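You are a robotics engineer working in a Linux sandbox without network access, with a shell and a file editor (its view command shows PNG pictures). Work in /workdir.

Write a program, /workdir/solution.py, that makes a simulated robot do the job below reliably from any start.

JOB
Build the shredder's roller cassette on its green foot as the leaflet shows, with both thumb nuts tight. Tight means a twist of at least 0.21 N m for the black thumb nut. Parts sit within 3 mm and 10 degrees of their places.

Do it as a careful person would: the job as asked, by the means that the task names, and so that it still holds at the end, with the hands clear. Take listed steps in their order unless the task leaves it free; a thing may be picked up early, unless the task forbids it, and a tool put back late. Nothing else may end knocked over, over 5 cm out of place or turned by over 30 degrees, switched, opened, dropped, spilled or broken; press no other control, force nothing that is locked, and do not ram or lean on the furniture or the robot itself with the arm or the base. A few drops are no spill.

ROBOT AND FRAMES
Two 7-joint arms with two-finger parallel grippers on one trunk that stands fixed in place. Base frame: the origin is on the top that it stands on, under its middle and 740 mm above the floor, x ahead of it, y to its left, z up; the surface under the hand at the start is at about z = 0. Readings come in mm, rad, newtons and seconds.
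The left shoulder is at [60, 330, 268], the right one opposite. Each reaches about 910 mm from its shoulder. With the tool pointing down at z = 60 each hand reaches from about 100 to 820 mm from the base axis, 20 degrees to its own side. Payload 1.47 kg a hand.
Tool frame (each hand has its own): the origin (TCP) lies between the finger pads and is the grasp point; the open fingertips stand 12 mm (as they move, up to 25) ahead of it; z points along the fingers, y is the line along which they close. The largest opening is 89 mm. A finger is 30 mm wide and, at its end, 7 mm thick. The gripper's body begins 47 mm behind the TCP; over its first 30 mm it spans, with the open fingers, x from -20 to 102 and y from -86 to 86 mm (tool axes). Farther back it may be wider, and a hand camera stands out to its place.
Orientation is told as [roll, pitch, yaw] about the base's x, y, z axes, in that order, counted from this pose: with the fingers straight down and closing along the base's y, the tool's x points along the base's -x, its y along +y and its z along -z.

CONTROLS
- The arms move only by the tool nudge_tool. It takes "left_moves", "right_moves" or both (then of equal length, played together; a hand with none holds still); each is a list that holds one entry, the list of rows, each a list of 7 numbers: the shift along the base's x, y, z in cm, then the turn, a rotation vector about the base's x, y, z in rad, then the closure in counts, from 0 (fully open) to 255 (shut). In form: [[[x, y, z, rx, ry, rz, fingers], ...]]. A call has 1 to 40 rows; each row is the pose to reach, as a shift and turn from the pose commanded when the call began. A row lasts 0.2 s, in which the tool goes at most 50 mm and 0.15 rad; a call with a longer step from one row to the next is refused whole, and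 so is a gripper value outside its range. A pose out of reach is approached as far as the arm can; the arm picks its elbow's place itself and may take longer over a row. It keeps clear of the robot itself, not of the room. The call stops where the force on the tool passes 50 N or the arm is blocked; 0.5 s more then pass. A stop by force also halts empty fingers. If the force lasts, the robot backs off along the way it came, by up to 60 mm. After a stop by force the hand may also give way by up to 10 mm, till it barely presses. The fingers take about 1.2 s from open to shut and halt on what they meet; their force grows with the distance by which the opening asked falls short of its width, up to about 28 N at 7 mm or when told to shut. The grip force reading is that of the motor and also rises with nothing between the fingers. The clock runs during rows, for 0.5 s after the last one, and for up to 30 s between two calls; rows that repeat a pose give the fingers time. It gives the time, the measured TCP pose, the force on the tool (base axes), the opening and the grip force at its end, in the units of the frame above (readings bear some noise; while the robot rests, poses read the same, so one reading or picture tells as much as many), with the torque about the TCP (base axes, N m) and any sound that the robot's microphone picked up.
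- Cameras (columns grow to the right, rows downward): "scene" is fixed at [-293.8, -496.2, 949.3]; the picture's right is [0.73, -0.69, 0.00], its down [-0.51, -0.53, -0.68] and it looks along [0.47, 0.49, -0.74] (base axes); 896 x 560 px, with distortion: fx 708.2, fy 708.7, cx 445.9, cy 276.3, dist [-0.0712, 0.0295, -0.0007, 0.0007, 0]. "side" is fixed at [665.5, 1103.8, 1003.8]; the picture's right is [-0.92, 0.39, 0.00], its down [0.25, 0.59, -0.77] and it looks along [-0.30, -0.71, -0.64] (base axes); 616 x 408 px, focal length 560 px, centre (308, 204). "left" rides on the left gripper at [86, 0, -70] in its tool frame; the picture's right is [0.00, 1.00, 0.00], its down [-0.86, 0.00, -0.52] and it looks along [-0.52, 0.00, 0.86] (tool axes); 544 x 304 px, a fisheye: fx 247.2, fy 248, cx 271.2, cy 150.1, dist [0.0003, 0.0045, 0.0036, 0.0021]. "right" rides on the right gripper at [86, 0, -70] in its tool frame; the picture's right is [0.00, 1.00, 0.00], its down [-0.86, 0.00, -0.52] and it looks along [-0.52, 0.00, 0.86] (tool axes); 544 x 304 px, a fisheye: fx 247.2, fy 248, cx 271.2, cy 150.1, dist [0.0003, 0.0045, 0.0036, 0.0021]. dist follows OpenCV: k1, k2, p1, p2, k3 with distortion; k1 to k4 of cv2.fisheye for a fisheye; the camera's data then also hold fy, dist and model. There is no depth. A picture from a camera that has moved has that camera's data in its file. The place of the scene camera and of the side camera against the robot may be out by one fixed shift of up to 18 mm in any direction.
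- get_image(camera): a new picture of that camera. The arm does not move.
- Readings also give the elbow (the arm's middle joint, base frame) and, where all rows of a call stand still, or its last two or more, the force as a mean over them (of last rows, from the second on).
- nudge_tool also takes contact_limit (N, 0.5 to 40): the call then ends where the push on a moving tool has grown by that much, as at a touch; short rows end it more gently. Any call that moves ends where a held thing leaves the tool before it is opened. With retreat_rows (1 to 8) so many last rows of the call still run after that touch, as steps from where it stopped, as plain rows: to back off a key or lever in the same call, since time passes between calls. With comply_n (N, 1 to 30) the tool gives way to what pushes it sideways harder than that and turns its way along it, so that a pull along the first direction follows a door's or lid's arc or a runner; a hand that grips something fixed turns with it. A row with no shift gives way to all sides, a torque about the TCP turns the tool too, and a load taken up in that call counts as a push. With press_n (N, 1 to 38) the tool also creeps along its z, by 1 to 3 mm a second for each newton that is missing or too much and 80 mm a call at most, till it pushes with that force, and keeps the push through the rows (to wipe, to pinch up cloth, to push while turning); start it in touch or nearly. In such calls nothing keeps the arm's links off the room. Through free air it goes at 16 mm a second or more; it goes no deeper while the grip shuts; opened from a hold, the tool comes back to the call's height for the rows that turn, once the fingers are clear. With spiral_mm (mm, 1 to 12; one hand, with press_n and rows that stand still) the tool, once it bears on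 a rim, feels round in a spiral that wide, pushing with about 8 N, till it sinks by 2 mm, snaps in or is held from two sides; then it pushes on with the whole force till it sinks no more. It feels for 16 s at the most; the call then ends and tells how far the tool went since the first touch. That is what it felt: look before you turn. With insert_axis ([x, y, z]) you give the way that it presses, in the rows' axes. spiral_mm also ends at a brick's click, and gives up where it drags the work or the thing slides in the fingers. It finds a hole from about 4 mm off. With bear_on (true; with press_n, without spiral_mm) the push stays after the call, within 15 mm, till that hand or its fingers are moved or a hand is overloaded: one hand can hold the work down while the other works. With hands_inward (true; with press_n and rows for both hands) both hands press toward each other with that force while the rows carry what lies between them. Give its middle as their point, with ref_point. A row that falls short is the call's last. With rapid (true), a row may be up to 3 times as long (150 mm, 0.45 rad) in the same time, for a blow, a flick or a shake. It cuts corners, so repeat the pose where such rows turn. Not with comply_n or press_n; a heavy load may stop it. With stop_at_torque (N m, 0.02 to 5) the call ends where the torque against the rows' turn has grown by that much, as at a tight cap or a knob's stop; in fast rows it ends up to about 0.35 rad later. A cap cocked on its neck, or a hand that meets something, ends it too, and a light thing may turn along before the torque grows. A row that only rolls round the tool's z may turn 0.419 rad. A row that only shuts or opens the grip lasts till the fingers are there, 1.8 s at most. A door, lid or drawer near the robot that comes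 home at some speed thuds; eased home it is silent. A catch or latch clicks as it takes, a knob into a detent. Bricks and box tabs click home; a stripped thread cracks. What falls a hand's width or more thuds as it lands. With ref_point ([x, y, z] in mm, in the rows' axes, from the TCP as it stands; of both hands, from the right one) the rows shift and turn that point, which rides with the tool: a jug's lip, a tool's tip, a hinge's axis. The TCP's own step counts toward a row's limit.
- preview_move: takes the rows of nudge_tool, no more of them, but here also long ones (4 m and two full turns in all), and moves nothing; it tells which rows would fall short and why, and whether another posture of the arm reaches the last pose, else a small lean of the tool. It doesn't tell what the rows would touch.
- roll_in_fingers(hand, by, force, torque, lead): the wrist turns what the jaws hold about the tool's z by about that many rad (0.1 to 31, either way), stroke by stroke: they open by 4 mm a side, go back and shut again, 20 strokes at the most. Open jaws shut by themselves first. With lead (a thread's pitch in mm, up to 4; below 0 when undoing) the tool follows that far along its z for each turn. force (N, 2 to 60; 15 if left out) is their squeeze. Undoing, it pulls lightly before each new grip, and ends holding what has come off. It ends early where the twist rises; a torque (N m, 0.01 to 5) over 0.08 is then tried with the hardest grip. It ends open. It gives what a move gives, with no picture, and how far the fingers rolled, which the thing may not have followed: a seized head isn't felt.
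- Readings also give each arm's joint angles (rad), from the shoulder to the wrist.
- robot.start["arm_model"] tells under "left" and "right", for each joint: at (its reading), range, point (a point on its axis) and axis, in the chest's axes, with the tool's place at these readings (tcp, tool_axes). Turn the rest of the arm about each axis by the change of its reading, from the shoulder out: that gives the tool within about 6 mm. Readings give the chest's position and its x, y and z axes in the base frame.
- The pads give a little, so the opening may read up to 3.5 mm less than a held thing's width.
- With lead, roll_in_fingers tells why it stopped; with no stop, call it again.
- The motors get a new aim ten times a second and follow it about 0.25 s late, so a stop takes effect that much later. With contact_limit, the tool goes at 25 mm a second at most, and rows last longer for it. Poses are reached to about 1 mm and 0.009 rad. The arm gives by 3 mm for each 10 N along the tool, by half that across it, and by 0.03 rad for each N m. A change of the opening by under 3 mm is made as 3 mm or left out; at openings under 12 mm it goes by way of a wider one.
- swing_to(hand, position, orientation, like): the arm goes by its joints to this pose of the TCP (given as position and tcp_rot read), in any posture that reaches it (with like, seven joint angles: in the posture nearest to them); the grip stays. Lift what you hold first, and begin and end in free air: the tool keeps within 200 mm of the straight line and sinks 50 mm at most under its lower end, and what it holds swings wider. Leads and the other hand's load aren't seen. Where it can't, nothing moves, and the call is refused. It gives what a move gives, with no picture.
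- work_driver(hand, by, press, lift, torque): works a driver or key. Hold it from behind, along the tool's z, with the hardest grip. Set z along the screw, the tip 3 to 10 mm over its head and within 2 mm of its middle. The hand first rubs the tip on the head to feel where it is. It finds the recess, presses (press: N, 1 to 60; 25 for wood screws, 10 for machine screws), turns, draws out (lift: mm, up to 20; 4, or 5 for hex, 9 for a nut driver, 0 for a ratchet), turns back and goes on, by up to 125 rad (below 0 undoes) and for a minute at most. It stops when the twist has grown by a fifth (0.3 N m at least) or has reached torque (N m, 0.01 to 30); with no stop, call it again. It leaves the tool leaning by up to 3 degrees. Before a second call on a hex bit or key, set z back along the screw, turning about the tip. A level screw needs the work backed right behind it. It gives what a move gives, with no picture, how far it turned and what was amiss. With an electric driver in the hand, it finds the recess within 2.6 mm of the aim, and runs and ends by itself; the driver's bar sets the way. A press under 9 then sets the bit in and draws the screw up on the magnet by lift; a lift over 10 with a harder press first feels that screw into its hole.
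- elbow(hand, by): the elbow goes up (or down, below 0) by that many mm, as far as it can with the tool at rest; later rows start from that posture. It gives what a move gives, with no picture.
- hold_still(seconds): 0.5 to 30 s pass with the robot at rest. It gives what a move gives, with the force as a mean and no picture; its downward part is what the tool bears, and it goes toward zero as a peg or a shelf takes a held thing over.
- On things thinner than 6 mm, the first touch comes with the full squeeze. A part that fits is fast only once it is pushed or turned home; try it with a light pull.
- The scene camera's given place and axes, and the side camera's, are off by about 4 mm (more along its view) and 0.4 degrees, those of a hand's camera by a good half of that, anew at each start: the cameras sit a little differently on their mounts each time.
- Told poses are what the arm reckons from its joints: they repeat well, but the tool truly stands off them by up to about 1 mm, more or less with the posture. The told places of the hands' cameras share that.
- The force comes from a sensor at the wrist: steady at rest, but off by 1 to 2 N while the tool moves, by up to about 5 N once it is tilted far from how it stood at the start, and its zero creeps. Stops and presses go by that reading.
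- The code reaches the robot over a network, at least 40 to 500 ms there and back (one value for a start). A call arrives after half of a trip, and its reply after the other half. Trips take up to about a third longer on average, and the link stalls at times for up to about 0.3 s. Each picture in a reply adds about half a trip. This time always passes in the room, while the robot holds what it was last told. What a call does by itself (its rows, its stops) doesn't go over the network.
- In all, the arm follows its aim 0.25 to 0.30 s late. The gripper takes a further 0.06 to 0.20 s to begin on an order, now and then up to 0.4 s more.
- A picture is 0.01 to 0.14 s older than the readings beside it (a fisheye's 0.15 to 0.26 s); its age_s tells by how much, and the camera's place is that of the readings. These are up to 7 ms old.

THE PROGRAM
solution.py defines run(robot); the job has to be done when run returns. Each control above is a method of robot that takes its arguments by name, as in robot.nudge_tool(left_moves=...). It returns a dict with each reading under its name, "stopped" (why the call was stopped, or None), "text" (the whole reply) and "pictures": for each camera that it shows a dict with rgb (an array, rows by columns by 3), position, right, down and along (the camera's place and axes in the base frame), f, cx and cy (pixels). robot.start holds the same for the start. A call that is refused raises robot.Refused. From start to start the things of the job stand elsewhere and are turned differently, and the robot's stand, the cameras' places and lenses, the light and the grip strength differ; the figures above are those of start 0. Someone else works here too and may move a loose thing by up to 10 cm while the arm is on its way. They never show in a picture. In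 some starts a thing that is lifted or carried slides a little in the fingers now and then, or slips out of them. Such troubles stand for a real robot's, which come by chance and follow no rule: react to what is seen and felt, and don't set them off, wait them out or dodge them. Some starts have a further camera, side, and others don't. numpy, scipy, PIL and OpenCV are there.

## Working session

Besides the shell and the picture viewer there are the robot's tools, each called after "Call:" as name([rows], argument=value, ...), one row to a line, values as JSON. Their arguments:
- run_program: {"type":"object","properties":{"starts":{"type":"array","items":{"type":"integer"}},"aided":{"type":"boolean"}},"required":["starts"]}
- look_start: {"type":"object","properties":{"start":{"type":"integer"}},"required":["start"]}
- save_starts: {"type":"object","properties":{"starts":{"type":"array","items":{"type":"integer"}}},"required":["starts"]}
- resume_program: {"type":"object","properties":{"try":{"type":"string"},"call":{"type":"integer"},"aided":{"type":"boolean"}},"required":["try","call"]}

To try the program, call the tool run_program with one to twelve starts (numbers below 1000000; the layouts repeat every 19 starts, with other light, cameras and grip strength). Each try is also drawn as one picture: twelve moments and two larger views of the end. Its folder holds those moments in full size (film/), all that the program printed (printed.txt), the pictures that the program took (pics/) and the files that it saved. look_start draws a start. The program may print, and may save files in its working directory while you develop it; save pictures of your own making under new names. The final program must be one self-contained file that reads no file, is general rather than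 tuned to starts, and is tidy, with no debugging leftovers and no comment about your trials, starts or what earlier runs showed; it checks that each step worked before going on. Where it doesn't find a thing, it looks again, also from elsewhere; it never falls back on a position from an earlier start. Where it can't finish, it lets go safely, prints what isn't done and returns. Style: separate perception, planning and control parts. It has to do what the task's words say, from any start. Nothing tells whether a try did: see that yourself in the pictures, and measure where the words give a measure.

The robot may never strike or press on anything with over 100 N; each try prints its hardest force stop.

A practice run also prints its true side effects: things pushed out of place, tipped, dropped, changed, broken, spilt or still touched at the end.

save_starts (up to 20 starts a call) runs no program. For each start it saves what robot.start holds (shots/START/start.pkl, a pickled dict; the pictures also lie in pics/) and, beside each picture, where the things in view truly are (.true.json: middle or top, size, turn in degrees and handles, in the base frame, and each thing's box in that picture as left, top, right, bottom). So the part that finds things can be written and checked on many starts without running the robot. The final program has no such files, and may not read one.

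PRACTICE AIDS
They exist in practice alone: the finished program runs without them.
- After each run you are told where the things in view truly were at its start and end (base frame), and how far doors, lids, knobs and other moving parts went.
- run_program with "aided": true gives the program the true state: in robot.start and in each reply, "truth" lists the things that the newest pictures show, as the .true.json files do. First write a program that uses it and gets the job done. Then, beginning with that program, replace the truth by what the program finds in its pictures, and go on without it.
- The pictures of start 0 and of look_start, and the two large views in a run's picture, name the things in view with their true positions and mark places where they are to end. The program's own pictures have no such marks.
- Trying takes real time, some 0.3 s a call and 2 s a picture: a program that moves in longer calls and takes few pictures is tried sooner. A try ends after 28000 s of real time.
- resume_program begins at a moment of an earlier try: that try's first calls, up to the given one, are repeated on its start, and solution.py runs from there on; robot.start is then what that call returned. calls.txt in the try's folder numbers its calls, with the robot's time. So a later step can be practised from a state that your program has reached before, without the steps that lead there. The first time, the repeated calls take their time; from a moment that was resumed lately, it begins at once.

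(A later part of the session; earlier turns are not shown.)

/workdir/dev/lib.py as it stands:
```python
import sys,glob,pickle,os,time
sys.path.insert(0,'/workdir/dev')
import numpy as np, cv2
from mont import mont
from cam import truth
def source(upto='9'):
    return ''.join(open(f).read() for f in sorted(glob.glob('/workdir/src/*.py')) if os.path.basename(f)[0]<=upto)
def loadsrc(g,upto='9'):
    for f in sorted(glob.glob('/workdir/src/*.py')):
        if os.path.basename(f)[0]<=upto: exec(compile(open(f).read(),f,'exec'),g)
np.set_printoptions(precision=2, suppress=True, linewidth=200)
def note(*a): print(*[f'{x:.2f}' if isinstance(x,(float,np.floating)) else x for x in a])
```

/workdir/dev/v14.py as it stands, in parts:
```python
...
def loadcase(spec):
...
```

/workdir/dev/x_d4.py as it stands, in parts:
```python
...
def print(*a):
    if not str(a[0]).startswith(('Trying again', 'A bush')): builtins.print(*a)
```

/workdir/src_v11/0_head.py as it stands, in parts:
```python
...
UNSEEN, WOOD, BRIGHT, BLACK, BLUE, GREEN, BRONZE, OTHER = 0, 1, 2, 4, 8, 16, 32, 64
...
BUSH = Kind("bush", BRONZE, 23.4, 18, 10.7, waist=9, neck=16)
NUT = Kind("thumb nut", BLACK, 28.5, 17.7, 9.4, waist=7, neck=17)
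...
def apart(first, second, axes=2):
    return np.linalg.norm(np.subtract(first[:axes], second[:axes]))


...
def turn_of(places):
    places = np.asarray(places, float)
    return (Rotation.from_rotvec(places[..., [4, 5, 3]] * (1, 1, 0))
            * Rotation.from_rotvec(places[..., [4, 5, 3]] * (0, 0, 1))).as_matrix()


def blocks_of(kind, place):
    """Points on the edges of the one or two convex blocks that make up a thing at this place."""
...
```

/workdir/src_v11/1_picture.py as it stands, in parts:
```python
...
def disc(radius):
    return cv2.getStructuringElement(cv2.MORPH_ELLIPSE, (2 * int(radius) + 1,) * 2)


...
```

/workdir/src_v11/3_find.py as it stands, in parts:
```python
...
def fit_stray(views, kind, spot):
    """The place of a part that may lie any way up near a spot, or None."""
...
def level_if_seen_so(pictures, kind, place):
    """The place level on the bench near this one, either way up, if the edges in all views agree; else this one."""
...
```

```bash
cd /workdir/dev; cat > v45.py <<'E'
from v14 import *
from multiprocessing import Pool
cv2.setNumThreads(1)
RINGS=[1,0.4,0,-0.4,-1]
def one(f):
    run=f.split('/')[-2]; n=f.split('case')[-1][:-4]
    c,b,ps,kind,t=loadcase(f'{run}:{n}')
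    if c['found'] is None or t is None or kind not in (BUSH,NUT): return None
    mid=blocks_of(kind,c['found'])[0].mean(0)
    if apart(mid,t['centre'])>12 or t['centre'][2]>16: return None
    out=[]
    for ring in RINGS:
        views=[]
        for p in ps:
            e=np.select([p.colours&kind.colour>0,p.colours==WOOD,np.isin(p.colours,(BRIGHT,BLUE,GREEN,BRONZE))],[1,-1,-0.4]).astype(np.float32)
            m=(e==1).astype(np.uint8); e[m>cv2.erode(m,disc(1))]=ring; views.append((p,e))
        pl=fit_stray(views,kind,np.r_[t['centre'][:2],15.])
        if pl is None: out.append((-1,-1,0)); continue
        fin=level_if_seen_so(ps,kind,pl); tl=lambda q:np.degrees(np.arccos(np.clip(turn_of(q)[2,2],-1,1)))
        cen=fin[:3]+turn_of(fin)[:,2]*kind.height/2
        out.append((tl(pl),tl(fin),apart(cen,t['centre'],3)))
    return run,n,kind.name,t['tilt'],out
if __name__=='__main__':
    fs=sorted(glob.glob('/workdir/runs/06[89]_*/case*.pkl')+glob.glob('/workdir/runs/033_*/case*.pkl'))
    with Pool(2) as P: R=[r for r in P.map(one,fs,4) if r]
    pickle.dump(R,open('/workdir/tmp/v45.pkl','wb'))
    for kind in ('bush','thumb nut'):
      for name,sel in (('upright',lambda t:t<15),('side',lambda t:15<=t<160),('inverted',lambda t:t>=160)):
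        Q=[r for r in R if r[2]==kind and sel(r[3])]
        if Q: print(kind,name,len(Q),[('%d/%d/%.0f/%.1f'%(sum(abs(r[4][i][0]-r[3])>30 for r in Q),sum(abs(r[4][i][1]-r[3])>30 for r in Q),np.median([abs(r[4][i][1]-r[3]) for r in Q]),np.median([r[4][i][2] for r in Q]))) for i in range(len(RINGS))])
E
OMP_NUM_THREADS=1 OPENBLAS_NUM_THREADS=1 timeout 3000 python3 v45.py > ../tmp/v45.txt 2>&1; cat ../tmp/v45.txt
```

```text
  stray bush [441. 469.  15.] 1.28/1/3 1.28/1/3 1.27/1/8 1.26/2/13 1.26/2/14
  level? [0.7  0.96 0.42]
  stray bush [441. 469.  15.] 1.20/1/4 1.20/1/3 1.18/2/12 1.18/2/13 1.18/2/13
  level? [0.7  0.96 0.42]
  stray bush [441. 469.  15.] 1.14/1/8 1.14/1/8 1.14/1/8 1.13/2/12 1.13/2/13
  level? [0.7  0.96 0.42]
  stray bush [441. 469.  15.] 1.09/1/8 1.09/1/7 1.09/1/7 1.09/1/8 1.08/2/13
  level? [0.7  0.96 0.42]
  stray bush [441. 469.  15.] 1.02/1/8 1.02/1/8 1.02/1/7 1.01/2/12 1.01/2/11
  level? [0.7  0.96 0.42]
  stray bush [503. 122.  15.] 1.28/1/6 1.26/1/8 1.26/2/11 1.25/2/10 1.25/2/10
  level? [0.7  0.96 0.37]
  stray bush [503. 122.  15.] 1.19/1/7 1.19/1/8 1.19/1/8 1.19/1/8 1.17/2/12
  level? [0.7  0.96 0.37]
  stray bush [503. 122.  15.] 1.14/1/8 1.14/1/8 1.14/1/8 1.13/2/12 1.12/2/11
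  level? [0.7  0.96 0.37]
  stray bush [503. 122.  15.] 1.08/1/7 1.08/2/13 1.08/2/13 1.07/2/11 1.07/2/11
  level? [0.7  0.96 0.36]
  stray bush [503. 122.  15.] 1.01/2/10 1.01/2/14 1.00/2/12 1.00/2/13 1.00/2/13
  level? [0.7  0.96 0.37]
  stray bush [358. 458.  15.] 1.30/1/4 1.29/1/3 1.29/1/4 1.28/2/9 1.27/2/13
  level? [0.7  0.98 0.45]
  stray bush [358. 458.  15.] 1.23/1/3 1.23/1/3 1.22/1/4 1.21/2/10 1.21/2/10
  level? [0.7  0.98 0.45]
  stray bush [358. 458.  15.] 1.18/1/3 1.18/1/3 1.18/1/4 1.17/1/7 1.17/2/11
  level? [0.7  0.98 0.45]
  stray bush [358. 458.  15.] 1.14/1/3 1.14/1/4 1.14/1/4 1.14/1/3 1.13/2/10
  level? [0.7  0.97 0.45]
  stray bush [358. 458.  15.] 1.08/1/3 1.08/1/4 1.08/1/4 1.08/1/4 1.06/2/9
  level? [0.7  0.97 0.45]
  stray bush [324. 574.  15.] 1.06/6/50 1.06/6/51 1.06/6/50 1.05/5/43 1.03/6/47
  level? [0.7  0.57 0.71]
  stray bush [324. 574.  15.] 0.97/6/50 0.97/6/50 0.97/6/50 0.96/5/43 0.95/6/47
  level? [0.7  0.57 0.71]
  stray bush [324. 574.  15.] 0.93/8/66 0.91/6/50 0.90/6/48 0.90/5/43 0.89/6/47
  level? [0.7  0.57 0.71]
  stray bush [324. 574.  15.] 0.87/8/68 0.86/7/65 0.85/2/16 0.85/6/48 0.85/6/51
  level? [0.7  0.57 0.71]
  stray bush [324. 574.  15.] 0.81/18/179 0.79/8/69 0.79/7/65 0.79/1/3 0.79/2/18
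  level? [0.7  0.57 0.74]
  stray bush [326. 576.  15.] 1.05/18/178 1.04/6/49 1.04/6/48 1.02/7/67 1.02/6/48
  level? [0.7  0.53 0.91]
  stray bush [326. 576.  15.] 0.96/6/48 0.95/6/48 0.94/6/48 0.93/9/75 0.91/6/48
  level? [0.7  0.58 0.7 ]
  stray bush [326. 576.  15.] 0.92/18/178 0.90/6/49 0.90/6/48 0.89/6/48 0.89/6/48
  level? [0.7  0.53 0.91]
  stray bush [326. 576.  15.] 0.87/18/178 0.86/7/64 0.84/6/48 0.84/7/57 0.83/6/48
  level? [0.7  0.53 0.91]
  stray bush [326. 576.  15.] 0.79/20/171 0.78/7/66 0.78/9/74 0.77/2/12 0.76/7/65
  level? [0.7  0.55 0.91]
  stray bush [501. 477.  15.] 0.92/12/88 0.84/2/13 0.84/2/14 0.84/2/15 0.84/2/12
  level? [0.7  0.49 0.43]
  stray bush [501. 477.  15.] 0.84/12/88 0.75/2/14 0.75/2/12 0.75/2/12 0.74/2/15
  level? [0.7  0.49 0.43]
  stray bush [501. 477.  15.] 0.78/11/87 0.71/10/83 0.70/11/83 0.70/7/64 0.69/2/13
  level? [0.7  0.49 0.43]
  stray bush [501. 477.  15.] 0.72/12/90 0.66/10/77 0.66/10/83 0.64/2/12 0.63/2/13
  level? [0.7  0.47 0.42]
  stray bush [501. 477.  15.] 0.64/12/90 0.59/11/85 0.59/11/88 0.59/11/87 0.57/13/93
  level? [0.7  0.47 0.41]
  stray bush [453. 513.  15.] 1.27/2/9 1.27/2/9 1.26/2/13 1.26/2/13 1.26/2/12
  level? [0.7  0.94 0.42]
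  stray bush [453. 513.  15.] 1.21/1/8 1.20/2/9 1.19/2/12 1.19/2/13 1.19/2/12
  level? [0.7  0.94 0.42]
  stray bush [453. 513.  15.] 1.17/1/4 1.16/1/7 1.15/2/9 1.15/2/10 1.15/2/10
  level? [0.7  0.94 0.43]
  stray bush [453. 513.  15.] 1.13/1/3 1.12/1/6 1.12/1/7 1.11/1/8 1.11/2/8
  level? [0.7  0.94 0.43]
  stray bush [453. 513.  15.] 1.06/1/3 1.06/1/8 1.06/1/8 1.05/1/7 1.05/1/8
  level? [0.7  0.94 0.43]
  stray bush [246. 211.  15.] 1.03/7/67 0.88/11/85 0.88/7/64 0.87/5/36 0.86/5/42
  level? [0.7  0.36 0.3 ]
  stray bush [246. 211.  15.] 0.93/7/66 0.92/8/66 0.81/11/87 0.81/7/65 0.79/2/19
  level? [0.7  0.36 0.3 ]
  stray bush [246. 211.  15.] 0.88/8/69 0.87/7/66 0.77/11/85 0.77/11/86 0.73/2/19
  level? [0.7  0.36 0.3 ]
  stray bush [246. 211.  15.] 0.82/8/68 0.82/8/69 0.73/11/85 0.73/11/86 0.72/11/87
  level? [0.7  0.36 0.3 ]
  stray bush [246. 211.  15.] 0.74/9/75 0.74/8/72 0.67/11/87 0.66/11/86 0.61/3/21
  level? [0.7  0.34 0.34]
  stray bush [206. -29.  15.] 1.26/1/3 1.25/1/5 1.24/1/9 1.24/1/10 1.23/2/13
  level? [0.7  0.96 0.38]
  stray bush [206. -29.  15.] 1.17/1/3 1.15/1/6 1.15/1/8 1.15/1/7 1.15/1/7
  level? [0.7  0.96 0.38]
  stray bush [206. -29.  15.] 1.10/1/8 1.09/1/5 1.08/2/10 1.08/2/12 1.08/2/11
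  level? [0.7  0.96 0.38]
  stray bush [206. -29.  15.] 1.04/1/3 1.03/1/7 1.03/2/10 1.02/2/11 1.02/2/11
  level? [0.7  0.96 0.38]
  stray bush [206. -29.  15.] 0.96/1/3 0.95/1/7 0.94/2/11 0.94/2/11 0.94/2/12
  level? [0.7  0.96 0.37]
  stray bush [381. 283.  15.] 1.29/2/13 1.29/2/11 1.29/2/11 1.29/2/11 1.29/2/10
  level? [0.7  0.97 0.39]
  stray bush [381. 283.  15.] 1.23/1/2 1.23/1/4 1.22/2/5 1.22/2/5 1.22/2/10
  level? [0.7  0.98 0.39]
  stray bush [381. 283.  15.] 1.19/1/4 1.18/1/5 1.18/1/7 1.18/2/8 1.17/2/11
  level? [0.7  0.98 0.39]
  stray bush [381. 283.  15.] 1.14/1/6 1.14/2/11 1.14/1/7 1.14/2/9 1.12/2/14
  level? [0.7  0.98 0.39]
  stray bush [381. 283.  15.] 1.09/1/7 1.09/1/8 1.09/1/8 1.08/2/10 1.07/2/12
  level? [0.7  0.97 0.41]
  stray bush [ 595. -296.   15.] 1.06/7/66 1.06/8/66 1.06/8/67 0.96/0/0 0.93/6/47
  level? [0.7  0.45 0.45]
  stray bush [ 595. -296.   15.] 0.97/7/66 0.97/7/66 0.96/7/63 0.88/0/0 0.85/6/47
  level? [0.7  0.45 0.45]
  stray bush [ 595. -296.   15.] 0.91/7/66 0.91/7/65 0.91/7/65 0.83/0/0 0.80/2/13
  level? [0.7  0.45 0.45]
  stray bush [ 595. -296.   15.] 0.86/8/69 0.85/7/65 0.78/0/0 0.77/11/86 0.75/2/11
  level? [0.7  0.44 0.46]
  stray bush [ 595. -296.   15.] 0.77/8/71 0.77/8/71 0.71/11/87 0.70/11/90 0.69/0/0
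  level? [0.7  0.44 0.46]
  stray bush [ 623. -341.   15.] 1.29/2/3 1.29/2/13 1.29/2/3 1.28/3/14 1.28/2/14
  level? [0.7  0.96 0.37]
  stray bush [ 623. -341.   15.] 1.22/2/10 1.22/2/12 1.22/2/12 1.21/2/12 1.21/2/11
  level? [0.7  0.97 0.35]
  stray bush [ 623. -341.   15.] 1.18/1/3 1.17/2/11 1.17/2/11 1.17/2/11 1.15/2/13
  level? [0.7  0.97 0.35]
  stray bush [ 623. -341.   15.] 1.13/1/1 1.13/1/6 1.12/2/10 1.11/2/11 1.11/2/11
  level? [0.7  0.96 0.37]
  stray bush [ 623. -341.   15.] 1.08/0/0 1.07/1/1 1.06/1/6 1.06/1/7 1.06/2/5
  level? [0.7  0.96 0.37]
  stray bush [361. 458.  15.] 1.30/2/8 1.30/2/8 1.29/2/9 1.29/2/9 1.28/2/10
  level? [0.7  0.98 0.36]
  stray bush [361. 458.  15.] 1.22/1/3 1.22/1/7 1.22/1/7 1.21/1/7 1.21/1/7
  level? [0.7  0.98 0.36]
  stray bush [361. 458.  15.] 1.17/1/2 1.17/1/4 1.17/1/8 1.16/2/11 1.16/2/8
  level? [0.7  0.98 0.37]
  stray bush [361. 458.  15.] 1.13/1/3 1.13/1/2 1.12/1/7 1.12/2/11 1.11/2/9
  level? [0.7  0.97 0.37]
  stray bush [361. 458.  15.] 1.07/1/3 1.06/1/2 1.06/1/3 1.06/1/3 1.05/1/9
  level? [0.7  0.98 0.37]
  stray bush [435. 252.  15.] 1.28/2/10 1.28/2/10 1.28/2/13 1.28/2/13 1.28/2/13
  level? [0.7  0.99 0.32]
  stray bush [435. 252.  15.] 1.22/1/6 1.22/1/5 1.21/2/10 1.21/2/10 1.21/2/13
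  level? [0.7  0.99 0.32]
  stray bush [435. 252.  15.] 1.17/1/8 1.17/1/8 1.17/1/7 1.17/1/8 1.16/1/7
  level? [0.7  0.99 0.32]
  stray bush [435. 252.  15.] 1.12/1/8 1.12/1/7 1.12/1/8 1.12/1/8 1.12/1/8
  level? [0.7  0.98 0.35]
  stray bush [435. 252.  15.] 1.06/1/3 1.06/1/4 1.06/1/7 1.06/1/7 1.06/2/12
  level? [0.7  0.98 0.35]
  stray bush [389. 462.  15.] 1.29/2/10 1.29/2/11 1.29/2/11 1.28/2/14 1.28/2/10
  level? [0.7  0.91 0.36]
  stray bush [389. 462.  15.] 1.23/2/10 1.23/2/12 1.23/2/12 1.23/2/12 1.23/1/8
  level? [0.7  0.91 0.34]
  stray bush [389. 462.  15.] 1.20/1/2 1.20/1/2 1.19/2/12 1.19/2/9 1.19/2/9
  level? [0.7  0.91 0.34]
  stray bush [389. 462.  15.] 1.17/1/3 1.17/1/3 1.17/1/3 1.16/1/5 1.15/2/9
  level? [0.7  0.92 0.36]
  stray bush [389. 462.  15.] 1.12/1/2 1.12/1/2 1.12/1/2 1.12/1/1 1.11/1/5
  level? [0.7  0.9  0.35]
  stray bush [510. 300.  15.] 1.11/6/47 1.11/6/49 1.10/6/45 1.10/7/65 1.08/2/11
  level? [0.7  0.55 0.52]
  stray bush [510. 300.  15.] 1.02/6/47 1.01/7/64 1.01/6/45 0.99/2/11 0.99/2/14
  level? [0.7  0.64 0.42]
  stray bush [510. 300.  15.] 0.95/6/47 0.95/7/65 0.95/6/47 0.94/2/13 0.94/2/14
  level? [0.7  0.61 0.45]
  stray bush [510. 300.  15.]  stray bush [434. 299.  15.] 1.03/7/65 0.91/1/8 0.90/10/82 0.89/2/10 0.89/6/48
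  level? [0.7  0.38 0.43]
  stray bush [434. 299.  15.] 0.93/7/65 0.93/7/65 0.93/7/65 0.83/11/86 0.82/2/12
  level? [0.7  0.38 0.43]
  stray bush [434. 299.  15.] 0.87/7/66 0.87/7/65 0.87/7/65 0.87/7/65 0.79/11/86
  level? [0.7  0.36 0.42]
  stray bush [434. 299.  15.] 0.82/8/71 0.82/8/71 0.82/8/68 0.82/8/68 0.74/11/86
  level? [0.7  0.36 0.42]
  stray bush [434. 299.  15.] 0.75/9/74 0.75/9/73 0.75/8/72 0.74/9/73 0.68/11/87
  level? [0.7  0.36 0.42]
  stray bush [277. 367.  15.] 1.03/19/176 0.96/7/65 0.95/7/65 0.95/7/65 0.94/7/64
  level? [0.7  0.52 0.81]
  stray bush [277. 367.  15.] 0.95/19/176 0.89/8/68 0.88/7/68 0.87/7/65 0.87/7/64
  level? [0.7  0.52 0.81]
  stray bush [277. 367.  15.] 0.90/19/176 0.85/8/68 0.83/7/65 0.83/7/65 0.83/7/66
  level? [0.7  0.52 0.81]
  stray bush [277. 367.  15.] 0.86/18/180 0.80/8/68 0.80/8/68 0.79/7/64 0.76/0/0
  level? [0.7  0.55 0.81]
  stray bush [277. 367.  15.] 0.78/18/177 0.74/8/72 0.73/7/64 0.73/7/65 0.70/-0/0
  level? [0.7  0.53 0.72]
  stray bush [361. 460.  15.] 1.05/7/65 1.05/7/66 0.92/0/0 0.89/4/34 0.89/4/31
  level? [0.7  0.34 0.31]
  stray bush [361. 460.  15.] 0.95/7/65 0.95/7/65 0.80/5/36 0.80/4/34 0.80/4/31
  level? [0.7  0.34 0.31]
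  stray bush [361. 460.  15.] 0.89/7/65 0.89/7/66 0.77/12/89 0.75/2/14 0.75/5/44
  level? [0.7  0.34 0.31]
  stray bush [361. 460.  15.] 0.83/8/69 0.83/8/69 0.73/12/90 0.73/11/88 0.70/2/13
  level? [0.7  0.44 0.3 ]
  stray bush [361. 460.  15.] 0.75/8/69 0.75/8/69 0.75/8/70 0.67/13/92 0.64/11/88
  level? [0.7  0.44 0.3 ]
  stray bush [326. 573.  15.] 1.05/6/50 1.04/6/50 1.04/6/47 1.04/6/50 1.01/9/75
  level? [0.7  0.47 0.94]
  stray bush [326. 573.  15.] 0.96/7/61 0.96/6/50 0.96/6/50 0.95/6/50 0.95/6/49
  level? [0.7  0.5  0.95]
  stray bush [326. 573.  15.] 0.90/6/50 0.90/6/50 0.90/6/50 0.89/6/50 0.88/2/19
  level? [0.7  0.47 0.94]
  stray bush [326. 573.  15.] 0.86/7/64 0.84/2/19 0.84/2/19 0.84/6/50 0.84/6/50
  level? [0.7  0.48 0.94]
  stray bush [326. 573.  15.] 0.79/7/68 0.78/20/167 0.78/7/67 0.78/2/17 0.77/2/18
  level? [0.7  0.53 0.95]
  stray bush [326. 571.  15.] 1.04/18/178 0.98/7/64 0.97/7/63 0.96/6/54 0.96/7/67
  level? [0.7  0.48 0.91]
  stray bush [326. 571.  15.] 0.97/18/178 0.91/7/64 0.91/7/64 0.89/7/64 0.88/7/65
  level? [0.7  0.48 0.91]
  stray bush [326. 571.  15.] 0.92/18/178 0.87/7/64 0.86/7/58 0.85/7/67 0.85/7/64
  level? [0.7  0.48 0.91]
  stray bush [326. 571.  15.] 0.85/19/173 0.82/7/58 0.82/7/67 0.81/7/64 0.79/-0/0
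  level? [0.7  0.48 0.91]
  stray bush [326. 571.  15.] 0.78/20/172 0.76/7/67 0.75/7/65 0.75/7/64 0.74/-0/0
  level? [0.7  0.51 0.91]
  stray bush [386. 468.  15.] 1.08/7/65 1.08/7/65 0.96/0/0 0.92/5/45 0.92/6/48
  level? [0.7  0.39 0.46]
  stray bush [386. 468.  15.] 0.98/7/65 0.98/7/65 0.98/7/65 0.98/7/65 0.98/7/64
  level? [0.7  0.39 0.46]
  stray bush [386. 468.  15.] 0.92/7/65 0.92/7/65 0.92/8/66 0.92/7/65 0.92/7/64
  level? [0.7  0.39 0.46]
  stray bush [386. 468.  15.] 0.87/8/68 0.86/8/70 0.86/8/69 0.86/8/70 0.78/0/0
  level? [0.7  0.36 0.46]
  stray bush [386. 468.  15.] 0.79/8/71 0.79/8/70 0.79/8/71 0.79/8/70 0.69/1/3
  level? [0.7  0.36 0.46]
  stray bush [407. 409.  15.] 1.29/1/6 1.29/2/13 1.29/1/2 1.29/2/9 1.29/2/10
  level? [0.7  0.98 0.41]
  stray bush [407. 409.  15.] 1.22/1/6 1.22/1/7 1.22/1/8 1.22/2/12 1.22/2/12
  level? [0.7  0.98 0.41]
  stray bush [407. 409.  15.] 1.18/1/4 1.18/1/6 1.18/1/6 1.18/1/7 1.17/2/11
  level? [0.7  0.98 0.42]
  stray bush [407. 409.  15.] 1.14/1/3 1.14/1/3 1.13/2/11 1.13/2/12 1.12/2/9
  level? [0.7  0.98 0.42]
  stray bush [407. 409.  15.] 1.08/1/3 1.08/1/7 1.07/1/6 1.06/2/12 1.06/2/13
  level? [0.7  0.98 0.42]
  stray bush [312. 237.  15.] 1.07/7/65 1.07/7/65 1.07/7/65 1.06/7/66 0.92/6/47
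  level? [0.7  0.31 0.41]
  stray bush [312. 237.  15.] 0.97/7/65 0.97/7/65 0.97/7/65 0.96/7/66 0.84/2/11
  level? [0.7  0.31 0.41]
  stray bush [312. 237.  15.] 0.90/7/65 0.90/7/65 0.90/7/68 0.90/7/66 0.79/1/12
  level? [0.7  0.31 0.41]
  stray bush [312. 237.  15.] 0.85/8/69 0.84/7/68 0.84/8/67 0.83/8/66 0.75/11/85
  level? [0.7  0.24 0.38]
  stray bush [312. 237.  15.] 0.75/8/69 0.75/8/69 0.71/10/80 0.68/12/90 0.67/2/14
  level? [0.7  0.29 0.38]
  stray bush [319. 242.  15.] 1.07/7/65 1.07/7/64 1.07/7/66 1.02/7/54 0.91/6/48
  level? [0.7  0.35 0.45]
  stray bush [319. 242.  15.] 0.98/7/65 0.98/7/65 0.97/7/64 0.97/7/66 0.95/7/58
  level? [0.7  0.35 0.45]
  stray bush [319. 242.  15.] 0.92/8/69 0.91/7/66 0.91/7/65 0.91/7/64 0.88/7/58
  level? [0.7  0.33 0.4 ]
  stray bush [319. 242.  15.] 0.86/8/69 0.85/7/65 0.85/7/66 0.85/7/65 0.75/2/14
  level? [0.7  0.31 0.34]
  stray bush [319. 242.  15.] 0.76/8/69 0.76/9/74 0.75/8/70 0.70/11/85 0.67/2/13
  level? [0.7  0.32 0.41]
  stray bush [451. -46.  15.] 1.10/7/65 1.10/7/65 1.10/7/66 1.09/7/62 1.00/0/0
  level? [0.7  0.43 0.3 ]
  stray bush [451. -46.  15.] 1.01/7/66 1.01/7/65 1.01/7/66 0.98/7/59 0.89/3/23
  level? [0.7  0.48 0.31]
  stray bush [451. -46.  15.] 0.95/7/66 0.95/7/65 0.94/8/64 0.92/7/59 0.92/7/59
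  level? [0.7  0.48 0.31]
  stray bush [451. -46.  15.] 0.89/8/67 0.89/7/66 0.89/8/67 0.89/7/65 0.89/7/66
  level? [0.7  0.48 0.31]
  stray bush [451. -46.  15.] 0.81/8/69 0.81/8/70 0.81/8/68 0.81/8/67 0.78/8/71
  level? [0.7  0.48 0.31]
  stray bush [ 494. -247.   15.] 1.00/19/175 0.94/7/65 0.92/7/65 0.92/0/0 0.92/6/49
  level? [0.7  0.52 0.63]
  stray bush [ 494. -247.   15.] 0.92/19/174 0.88/7/68 0.86/7/64 0.86/7/57 0.85/-0/0
  level? [0.7  0.52 0.63]
  stray bush [ 494. -247.   15.] 0.86/19/173 0.83/7/68 0.82/7/65 0.82/7/64 0.82/7/65
  level? [0.7  0.49 0.73]
  stray bush [ 494. -247.   15.] 0.81/19/173 0.78/7/68 0.78/7/65 0.78/7/64 0.78/7/64
  level? [0.7  0.49 0.73]
  stray bush [ 494. -247.   15.] 0.75/18/179 0.72/7/65 0.72/8/66 0.72/7/64 0.71/8/72
  level? [0.7  0.5  0.74]
  stray bush [345. 484.  15.] 1.04/7/65 1.03/7/65 0.91/0/0 0.88/4/29 0.87/3/23
  level? [0.7  0.3  0.39]
  stray bush [345. 484.  15.] 0.94/7/65 0.94/8/66 0.83/0/0 0.79/3/24 0.79/2/15
  level? [0.7  0.3  0.39]
  stray bush [345. 484.  15.] 0.88/8/70 0.88/8/66 0.88/7/65 0.76/12/88 0.74/2/14
  level? [0.7  0.3  0.39]
  stray bush [345. 484.  15.] 0.83/8/71 0.83/8/70 0.82/8/66 0.73/13/93 0.72/11/87
  level? [0.7  0.28 0.42]
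  stray bush [345. 484.  15.] 0.75/8/72 0.75/8/71 0.75/8/72 0.67/13/94 0.66/11/88
  level? [0.7  0.3  0.39]
  stray bush [405. 313.  15.] 1.05/18/178 1.01/7/68 0.99/6/58 0.99/6/54 0.97/6/47
  level? [0.7  0.53 0.86]
  stray bush [405. 313.  15.] 0.99/18/178 0.94/7/65 0.93/7/65 0.92/7/63 0.92/6/47
  level? [0.7  0.54 0.75]
  stray bush [405. 313.  15.] 0.95/18/180 0.90/7/65 0.90/7/65 0.89/7/63 0.89/7/64
  level? [0.7  0.54 0.75]
  stray bush [405. 313.  15.] 0.92/18/178 0.86/7/64 0.86/7/65 0.86/7/63 0.84/6/53
< truncated lines 284-2221 >
.../11 1.18/2/11
  level? [0.7  0.96 0.42]
  stray bush [379. 263.  15.] 1.16/1/6 1.16/1/5 1.15/2/9 1.15/2/12 1.14/2/13
  level? [0.7  0.96 0.42]
  stray bush [379. 263.  15.] 1.10/1/7 1.10/2/8 1.09/2/12 1.09/2/13 1.09/2/8
  level? [0.7  0.96 0.43]
  stray bush [323. 233.  15.] 1.10/7/68 1.09/7/64 1.08/7/64 1.05/7/57 0.99/-0/0
  level? [0.7  0.35 0.45]
  stray bush [323. 233.  15.] 1.00/7/67 1.00/7/67 0.99/7/65 0.99/7/65 0.91/0/0
  level? [0.7  0.35 0.45]
  stray bush [323. 233.  15.] 0.94/7/67 0.94/7/67 0.93/7/65 0.83/2/14 0.83/2/13
  level? [0.7  0.35 0.45]
  stray bush [323. 233.  15.] 0.88/9/73 0.88/8/70 0.88/8/70 0.79/2/14 0.78/2/14
  level? [0.7  0.35 0.45]
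  stray bush [323. 233.  15.] 0.80/9/73 0.80/9/73 0.79/8/70 0.75/9/77 0.74/1/3
  level? [0.7  0.32 0.46]
  stray bush [457. 239.  15.] 1.22/2/11 1.22/2/10 1.22/2/13 1.22/2/14 1.22/2/14
  level? [0.7  0.95 0.44]
  stray bush [457. 239.  15.] 1.14/2/10 1.14/2/11 1.14/2/13 1.13/2/14 1.13/2/11
  level? [0.7  0.95 0.44]
  stray bush [457. 239.  15.] 1.09/1/7 1.09/1/7 1.08/2/13 1.08/2/10 1.08/2/13
  level? [0.7  0.95 0.44]
  stray bush [457. 239.  15.] 1.04/1/7 1.03/2/12 1.03/2/10 1.03/2/10 1.03/2/13
  level? [0.7  0.95 0.44]
  stray bush [457. 239.  15.] 0.98/1/4 0.97/1/4 0.97/1/8 0.97/1/7 0.97/1/8
  level? [0.7  0.95 0.44]
  stray bush [ 460. -111.   15.] 0.99/7/65 0.99/7/66 0.99/8/67 0.85/11/86 0.84/8/71
  level? [0.7  0.4  0.28]
  stray bush [ 460. -111.   15.] 0.89/8/66 0.89/8/67 0.89/7/66 0.89/8/66 0.78/11/86
  level? [0.7  0.4  0.28]
  stray bush [ 460. -111.   15.] 0.83/8/66 0.83/8/67 0.83/7/66 0.83/8/67 0.83/7/66
  level? [0.7  0.4  0.28]
  stray bush [ 460. -111.   15.] 0.77/9/73 0.77/8/70 0.77/9/73 0.77/8/72 0.77/8/68
  level? [0.7  0.41 0.25]
  stray bush [ 460. -111.   15.] 0.69/9/74 0.69/8/72 0.68/9/74 0.68/9/74 0.68/10/75
  level? [0.7  0.41 0.25]
  stray bush [ 478. -151.   15.] 1.24/2/11 1.24/2/10 1.24/2/11 1.24/2/7 1.24/2/11
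  level? [0.7  0.95 0.43]
  stray bush [ 478. -151.   15.] 1.16/1/3 1.14/2/8 1.14/2/10 1.14/2/9 1.14/2/11
  level? [0.7  0.95 0.44]
  stray bush [ 478. -151.   15.] 1.09/1/7 1.08/2/9 1.08/2/10 1.08/2/9 1.08/2/11
  level? [0.7  0.96 0.43]
  stray bush [ 478. -151.   15.] 1.02/1/6 1.02/2/11 1.02/2/12 1.02/2/10 1.02/2/11
  level? [0.7  0.95 0.43]
  stray bush [ 478. -151.   15.] 0.94/2/13 0.94/2/13 0.94/1/7 0.94/2/13 0.94/2/13
  level? [0.7  0.95 0.43]
  stray bush [492.  -7.  15.] 0.98/19/173 0.96/-2/0 0.94/7/63 0.94/6/53 0.93/6/47
  level? [0.7  0.61 0.64]
  stray bush [492.  -7.  15.] 0.90/18/178 0.88/0/0 0.86/7/64 0.86/7/67 0.85/6/47
  level? [0.7  0.61 0.73]
  stray bush [492.  -7.  15.] 0.85/18/177 0.83/0/0 0.81/7/64 0.80/8/66 0.80/7/65
  level? [0.7  0.61 0.64]
  stray bush [492.  -7.  15.] 0.79/18/178 0.78/0/0 0.76/7/64 0.76/7/64 0.75/7/65
  level? [0.7  0.61 0.73]
  stray bush [492.  -7.  15.] 0.71/18/180 0.71/0/0 0.69/8/70 0.68/7/65 0.68/7/65
  level? [0.7  0.61 0.82]
  stray bush [443. 276.  15.] 1.00/12/88 1.00/12/88 0.95/6/53 0.95/7/65 0.93/6/53
  level? [0.7  0.32 0.31]
  stray bush [443. 276.  15.] 0.92/12/88 0.87/11/84 0.87/11/84 0.86/10/81 0.86/2/14
  level? [0.7  0.32 0.31]
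  stray bush [443. 276.  15.] 0.86/12/88 0.86/11/85 0.83/11/84 0.82/10/80 0.82/11/84
  level? [0.7 0.3 0.3]
  stray bush [443. 276.  15.] 0.80/11/87 0.80/11/87 0.78/11/84 0.78/10/80 0.77/10/81
  level? [0.7  0.32 0.31]
  stray bush [443. 276.  15.] 0.72/11/85 0.72/10/80 0.71/13/94 0.71/10/83 0.70/11/85
  level? [0.7  0.32 0.31]
  stray bush [409. 410.  15.] 1.29/1/3 1.29/1/2 1.29/1/2 1.27/2/12 1.26/2/13
  level? [0.7  0.95 0.39]
  stray bush [409. 410.  15.] 1.19/1/6 1.19/1/8 1.19/1/7 1.19/2/9 1.18/2/11
  level? [0.7  0.95 0.39]
  stray bush [409. 410.  15.] 1.14/1/7 1.14/1/7 1.14/1/5 1.14/2/11 1.13/2/10
  level? [0.7  0.95 0.39]
  stray bush [409. 410.  15.] 1.09/1/8 1.09/2/11 1.09/2/12 1.08/2/13 1.08/2/12
  level? [0.7  0.95 0.39]
  stray bush [409. 410.  15.] 1.01/2/12 1.01/2/12 1.01/2/11 1.01/2/13 1.01/2/12
  level? [0.7  0.96 0.4 ]
  stray bush [375. 334.  15.] 1.01/19/172 0.98/7/66 0.98/7/65 0.94/6/47 0.94/6/47
  level? [0.7  0.47 0.92]
  stray bush [375. 334.  15.] 0.94/19/172 0.90/7/65 0.88/6/47 0.87/6/47 0.87/7/65
  level? [0.7  0.47 0.92]
  stray bush [375. 334.  15.] 0.88/20/170 0.85/7/65 0.84/-0/0 0.83/6/47 0.83/7/64
  level? [0.7  0.47 0.92]
  stray bush [375. 334.  15.] 0.84/20/170 0.81/8/69 0.80/0/0 0.79/6/53 0.79/7/65
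  level? [0.7  0.47 0.92]
  stray bush [375. 334.  15.] 0.78/19/175 0.75/7/65 0.73/7/65 0.73/0/0 0.72/10/79
  level? [0.7  0.45 0.91]
  stray bush [329. 531.  15.] 1.08/7/64 1.07/7/65 0.93/7/64 0.92/5/39 0.92/5/40
  level? [0.7  0.38 0.35]
  stray bush [329. 531.  15.] 0.98/8/67 0.97/7/64 0.85/7/61 0.84/6/47 0.83/5/41
  level? [0.7  0.35 0.28]
  stray bush [329. 531.  15.] 0.93/7/68 0.93/7/65 0.80/7/61 0.79/6/47 0.78/6/42
  level? [0.7  0.35 0.42]
  stray bush [329. 531.  15.] 0.88/8/71 0.87/8/69 0.77/12/89 0.75/11/87 0.72/6/47
  level? [0.7  0.35 0.42]
  stray bush [329. 531.  15.] 0.81/8/73 0.79/8/72 0.72/12/89 0.71/1/4 0.70/7/65
  level? [0.7  0.35 0.42]
  stray bush [367. 520.  15.] 1.27/1/3 1.27/1/3 1.27/1/3 1.27/1/6 1.26/1/8
  level? [0.7  0.95 0.4 ]
  stray bush [367. 520.  15.] 1.18/1/3 1.18/1/3 1.18/1/7 1.18/1/7 1.16/2/10
  level? [0.7  0.95 0.4 ]
  stray bush [367. 520.  15.]  stray bush [227. 183.  15.] 0.82/8/66 0.82/7/65 0.82/7/64 0.74/12/92 0.74/0/1
  level? [0.7  0.4  0.46]
  stray bush [227. 183.  15.] 0.75/9/73 0.75/8/73 0.74/8/70 0.74/9/74 0.68/12/92
  level? [0.7  0.41 0.46]
  stray bush [418. 310.  15.] 1.30/1/6 1.29/1/8 1.29/2/10 1.29/2/8 1.28/2/9
  level? [0.7  0.95 0.39]
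  stray bush [418. 310.  15.] 1.23/1/6 1.23/1/7 1.23/1/2 1.23/2/9 1.22/2/12
  level? [0.7  0.95 0.39]
  stray bush [418. 310.  15.] 1.19/1/7 1.18/2/13 1.18/2/12 1.18/2/9 1.18/2/11
  level? [0.7  0.95 0.38]
  stray bush [418. 310.  15.] 1.14/2/12 1.14/2/12 1.14/2/13 1.14/2/11 1.14/2/13
  level? [0.7  0.95 0.38]
  stray bush [418. 310.  15.] 1.09/2/13 1.09/2/12 1.09/2/13 1.08/2/13 1.08/2/12
  level? [0.7  0.95 0.38]
  stray bush [199.  92.  15.] 1.26/1/6 1.26/1/6 1.26/1/3 1.26/1/4 1.26/1/8
  level? [0.7  0.96 0.4 ]
  stray bush [199.  92.  15.] 1.16/1/4 1.16/1/4 1.16/1/3 1.15/1/7 1.15/1/7
  level? [0.7  0.96 0.4 ]
  stray bush [199.  92.  15.] 1.09/1/8 1.09/1/7 1.09/1/8 1.08/2/12 1.08/2/10
  level? [0.7  0.96 0.4 ]
  stray bush [199.  92.  15.] 1.02/1/8 1.02/2/11 1.02/2/11 1.02/2/12 1.02/2/13
  level? [0.7  0.96 0.37]
  stray bush [199.  92.  15.] 0.94/1/8 0.93/2/11 0.93/2/11 0.93/2/9 0.93/2/12
  level? [0.7  0.96 0.37]
  stray bush [202.  18.  15.] 1.09/7/68 1.08/8/67 1.08/8/67 1.08/7/65 1.08/8/66
  level? [0.7  0.3  0.46]
  stray bush [202.  18.  15.] 0.99/7/68 0.99/8/68 0.99/8/67 0.99/8/67 0.98/8/69
  level? [0.7  0.3  0.46]
  stray bush [202.  18.  15.] 0.93/8/68 0.92/8/68 0.92/8/67 0.92/8/69 0.92/8/66
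  level? [0.7  0.3  0.46]
  stray bush [202.  18.  15.] 0.86/7/68 0.86/8/68 0.86/8/68 0.86/9/74 0.86/8/68
  level? [0.7  0.3  0.46]
  stray bush [202.  18.  15.] 0.79/10/80 0.79/10/79 0.79/10/78 0.78/10/79 0.78/11/82
  level? [0.7  0.3  0.46]
  stray bush [358. 262.  15.] 1.29/1/7 1.29/1/8 1.29/2/10 1.29/2/13 1.28/2/14
  level? [0.7  0.96 0.38]
  stray bush [358. 262.  15.] 1.23/1/4 1.22/1/7 1.22/2/10 1.22/2/9 1.22/2/10
  level? [0.7  0.96 0.38]
  stray bush [358. 262.  15.] 1.18/1/7 1.17/2/11 1.17/2/13 1.17/2/13 1.17/2/13
  level? [0.7  0.96 0.38]
  stray bush [358. 262.  15.] 1.13/2/13 1.13/2/13 1.13/2/13 1.13/2/13 1.13/2/13
  level? [0.7  0.96 0.38]
  stray bush [358. 262.  15.] 1.07/2/12 1.07/2/12 1.07/2/12 1.07/2/11 1.06/2/10
  level? [0.7  0.96 0.38]
  stray bush [279. 219.  15.] 1.28/1/3 1.28/2/8 1.28/2/8 1.28/2/12 1.27/2/11
  level? [0.7  0.95 0.36]
  stray bush [279. 219.  15.] 1.20/1/2 1.20/2/12 1.20/2/8 1.19/2/8 1.19/2/13
  level? [0.7  0.94 0.38]
  stray bush [279. 219.  15.] 1.15/1/3 1.15/1/7 1.14/2/12 1.14/2/11 1.14/2/12
  level? [0.7  0.94 0.38]
  stray bush [279. 219.  15.] 1.10/1/3 1.10/2/12 1.09/2/13 1.09/2/13 1.09/2/12
  level? [0.7  0.94 0.38]
  stray bush [279. 219.  15.] 1.03/2/14 1.03/2/13 1.02/2/11 1.02/2/10 1.02/2/10
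  level? [0.7  0.95 0.37]
  stray bush [ 420. -156.   15.] 1.03/8/66 1.02/8/66 1.02/7/65 0.88/3/26 0.87/2/14
  level? [0.7  0.42 0.36]
  stray bush [ 420. -156.   15.] 0.93/7/68 0.93/8/66 0.88/8/69 0.79/2/14 0.79/2/16
  level? [0.7  0.42 0.36]
  stray bush [ 420. -156.   15.] 0.87/8/68 0.87/8/69 0.86/8/66 0.74/2/14 0.74/2/13
  level? [0.7  0.42 0.36]
  stray bush [ 420. -156.   15.] 0.81/8/72 0.80/8/66 0.72/12/92 0.69/2/14 0.68/2/13
  level? [0.7  0.42 0.36]
  stray bush [ 420. -156.   15.] 0.73/8/73 0.71/8/70 0.66/12/92 0.64/12/90 0.61/2/12
  level? [0.7  0.44 0.38]
  stray bush [ 408. -191.   15.] 1.27/2/9 1.27/2/8 1.27/2/10 1.27/2/14 1.27/2/8
  level? [0.7  0.97 0.39]
  stray bush [ 408. -191.   15.] 1.19/1/7 1.19/1/8 1.19/1/8 1.18/1/7 1.18/2/10
  level? [0.7  0.97 0.39]
  stray bush [ 408. -191.   15.] 1.13/1/8 1.13/1/7 1.13/1/8 1.13/1/7 1.13/2/8
  level? [0.7  0.97 0.39]
  stray bush [ 408. -191.   15.] 1.08/1/8 1.08/1/7 1.08/1/8 1.08/1/7 1.08/1/7
  level? [0.7  0.97 0.39]
  stray bush [ 408. -191.   15.] 1.00/2/9 0.99/2/12 0.99/2/12 0.99/2/13 0.99/2/13
  level? [0.7  0.97 0.36]
  stray bush [425. 211.  15.] 1.28/2/14 1.28/2/11 1.28/2/13 1.28/2/11 1.28/2/11
  level? [0.7  0.96 0.45]
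  stray bush [425. 211.  15.] 1.20/2/13 1.20/2/14 1.20/2/11 1.20/2/10 1.20/2/11
  level? [0.7  0.96 0.42]
  stray bush [425. 211.  15.] 1.16/1/7 1.16/1/8 1.16/2/8 1.16/2/11 1.15/2/13
  level? [0.7  0.96 0.45]
  stray bush [425. 211.  15.] 1.12/1/7 1.12/1/7 1.12/1/7 1.11/2/9 1.11/2/13
  level? [0.7  0.96 0.45]
  stray bush [425. 211.  15.] 1.06/1/8 1.05/1/8 1.05/2/9 1.05/2/10 1.05/2/10
  level? [0.7  0.96 0.45]
  stray bush [479.  72.  15.] 1.07/7/65 0.96/6/48 0.96/6/48 0.95/7/64 0.94/2/12
  level? [0.7  0.36 0.38]
  stray bush [479.  72.  15.] 0.98/7/67 0.88/1/8 0.87/2/13 0.87/2/14 0.86/2/14
  level? [0.7  0.32 0.36]
  stray bush [479.  72.  15.] 0.92/8/70 0.83/1/7 0.82/2/14 0.82/2/13 0.82/2/13
  level? [0.7  0.34 0.37]
  stray bush [479.  72.  15.] 0.86/8/70 0.79/7/64 0.78/1/9 0.77/2/13 0.77/2/11
  level? [0.7  0.36 0.39]
  stray bush [479.  72.  15.] 0.80/10/78 0.79/10/80 0.73/1/2 0.73/7/65 0.72/10/79
  level? [0.7  0.34 0.37]
  stray bush [ 377. -236.   15.] 1.28/2/7 1.27/2/8 1.27/2/8 1.27/2/9 1.27/2/12
  level? [0.7  0.97 0.34]
  stray bush [ 377. -236.   15.] 1.20/1/6 1.20/1/6 1.19/1/2 1.19/1/6 1.19/1/8
  level? [0.7  0.97 0.34]
  stray bush [ 377. -236.   15.] 1.14/1/2 1.14/1/3 1.14/1/3 1.14/1/7 1.14/1/6
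  level? [0.7  0.97 0.34]
  stray bush [ 377. -236.   15.] 1.09/1/4 1.09/1/7 1.08/1/7 1.08/1/6 1.08/2/9
  level? [0.7  0.98 0.37]
  stray bush [ 377. -236.   15.] 1.02/1/4 1.01/2/13 1.01/1/2 1.01/1/3 1.00/2/8
  level? [0.7  0.98 0.37]
  stray bush [519. 176.  15.] 1.03/18/179 0.93/6/55 0.92/7/64 0.90/-6/0 0.90/-6/0
  level? [0.7  0.49 0.79]
  stray bush [519. 176.  15.] 0.93/19/173 0.86/7/64 0.85/6/47 0.85/7/65 0.85/7/64
  level? [0.7  0.51 0.79]
  stray bush [519. 176.  15.] 0.89/18/178 0.82/7/67 0.80/6/47 0.80/7/64 0.80/7/64
  level? [0.7  0.51 0.79]
  stray bush [519. 176.  15.] 0.84/18/178 0.76/8/67 0.76/7/64 0.76/7/64 0.75/6/48
  level? [0.7  0.51 0.79]
  stray bush [519. 176.  15.] 0.76/18/178 0.71/7/64 0.71/7/64 0.70/8/68 0.70/7/65
  level? [0.7  0.51 0.79]
  stray bush [202. 460.  15.] 1.03/18/178 0.97/7/67 0.97/8/70 0.94/6/53 0.94/-2/0
  level? [0.7  0.61 0.76]
  stray bush [202. 460.  15.] 0.95/18/179 0.89/7/66 0.89/7/68 0.87/7/63 0.87/6/53
  level? [0.7  0.61 0.76]
  stray bush [202. 460.  15.] 0.89/18/180 0.84/7/68 0.82/7/64 0.82/0/0 0.82/7/64
  level? [0.7  0.61 0.76]
  stray bush [202. 460.  15.] 0.84/18/178 0.80/7/65 0.79/7/64 0.78/8/75 0.78/7/64
  level? [0.7  0.61 0.76]
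  stray bush [202. 460.  15.] 0.76/19/176 0.73/7/64 0.73/7/64 0.72/7/65 0.71/7/65
  level? [0.7  0.61 0.88]
  stray bush [420. 524.  15.] 1.07/7/68 1.06/7/64 1.02/7/56 0.99/6/49 0.97/6/48
  level? [0.7  0.35 0.43]
  stray bush [420. 524.  15.] 0.98/7/68 0.97/8/69 0.93/7/57 0.90/7/56 0.90/7/52
  level? [0.7  0.35 0.43]
  stray bush [420. 524.  15.] 0.92/7/68 0.92/8/69 0.91/8/68 0.91/8/67 0.91/8/66
  level? [0.7  0.35 0.43]
  stray bush [420. 524.  15.] 0.86/7/68 0.86/7/68 0.85/8/68 0.85/8/69 0.85/8/67
  level? [0.7  0.35 0.43]
  stray bush [420. 524.  15.] 0.77/8/69 0.77/8/71 0.77/8/71 0.75/9/73 0.75/7/65
  level? [0.7  0.31 0.44]
  stray bush [416. 467.  15.] 1.02/8/66 1.02/7/67 1.02/7/67 1.02/7/65 1.02/8/66
  level? [0.7  0.34 0.34]
  stray bush [416. 467.  15.] 0.93/7/68 0.93/8/69 0.93/8/67 0.93/7/68 0.91/7/65
  level? [0.7  0.34 0.34]
  stray bush [416. 467.  15.] 0.87/7/68 0.87/7/68 0.86/8/68 0.86/8/69 0.75/8/67
  level? [0.7  0.34 0.34]
  stray bush [416. 467.  15.] 0.82/8/69 0.81/8/70 0.81/8/71 0.73/11/85 0.69/2/12
  level? [0.7  0.31 0.31]
  stray bush [416. 467.  15.] 0.73/8/70 0.73/8/71 0.66/11/85 0.65/13/93 0.62/2/12
  level? [0.7  0.31 0.31]
  stray bush [409. 468.  15.] 1.29/1/3 1.29/1/3 1.28/1/2 1.27/1/5 1.27/1/6
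  level? [0.7  0.96 0.42]
  stray bush [409. 468.  15.] 1.19/1/3 1.19/1/8 1.19/1/5 1.19/1/6 1.18/2/10
  level? [0.7  0.96 0.42]
  stray bush [409. 468.  15.] 1.14/1/4 1.13/1/8 1.13/1/7 1.13/1/8 1.12/2/11
  level? [0.7  0.96 0.42]
  stray bush [409. 468.  15.] 1.07/2/13 1.07/2/13 1.07/2/13 1.07/2/13 1.07/2/11
  level? [0.7  0.96 0.42]
  stray bush [409. 468.  15.] 1.00/2/13 1.00/2/14 1.00/2/14 1.00/2/13 0.99/2/9
  level? [0.7  0.96 0.42]
  stray bush [392. 457.  15.] 1.08/7/65 1.08/7/67 1.08/7/64 1.07/7/65 0.91/7/64
  level? [0.7  0.4  0.25]
  stray bush [392. 457.  15.] 0.99/8/68 0.99/7/67 0.98/7/65 0.98/8/67 0.98/8/66
  level? [0.7  0.4  0.28]
  stray bush [392. 457.  15.] 0.93/8/68 0.93/8/69 0.93/8/69 0.93/7/67 0.81/10/84
  level? [0.7  0.4  0.28]
  stray bush [392. 457.  15.] 0.88/8/69 0.88/8/69 0.88/8/68 0.88/8/68 0.87/7/68
  level? [0.7  0.4  0.28]
  stray bush [392. 457.  15.] 0.80/8/69 0.80/8/70 0.79/8/70 0.79/8/69 0.79/8/69
  level? [0.7  0.46 0.28]
  stray bush [539. 519.  15.] 1.27/1/8 1.27/1/8 1.27/1/7 1.26/1/7 1.26/1/6
  level? [0.7  0.96 0.39]
  stray bush [539. 519.  15.] 1.17/1/8 1.17/1/8 1.17/1/8 1.17/1/6 1.17/1/7
  level? [0.7  0.96 0.39]
  stray bush [539. 519.  15.] 1.11/1/6 1.11/1/7 1.11/2/12 1.10/2/13 1.10/2/10
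  level? [0.7  0.96 0.39]
  stray bush [539. 519.  15.] 1.06/1/8 1.05/2/12 1.05/2/13 1.05/2/13 1.05/2/13
  level? [0.7  0.96 0.39]
  stray bush [539. 519.  15.] 0.98/1/8 0.97/2/11 0.97/2/12 0.97/2/13 0.97/2/13
  level? [0.7  0.96 0.39]
 1.13/1/4 1.12/1/7 1.12/1/7 1.11/2/9 1.11/2/12
  level? [0.7  0.94 0.41]
  stray bush [367. 520.  15.] 1.06/1/8 1.06/1/7 1.06/1/8 1.05/2/12 1.05/2/12
  level? [0.7  0.93 0.42]
  stray bush [367. 520.  15.] 0.99/1/8 0.99/1/8 0.98/1/8 0.98/2/7 0.98/2/12
  level? [0.7  0.93 0.42]
bush upright 97 ['0/0/0/0.7', '0/0/0/0.7', '0/0/0/0.7', '0/0/0/0.7', '0/0/0/0.7']
bush side 119 ['26/26/1/1.0', '11/11/1/1.0', '3/3/2/0.9', '2/2/3/0.7', '2/2/6/0.9']
bush inverted 34 ['8/2/0/0.9', '9/2/0/0.8', '8/2/0/0.9', '8/3/0/0.9', '9/4/0/0.9']
```

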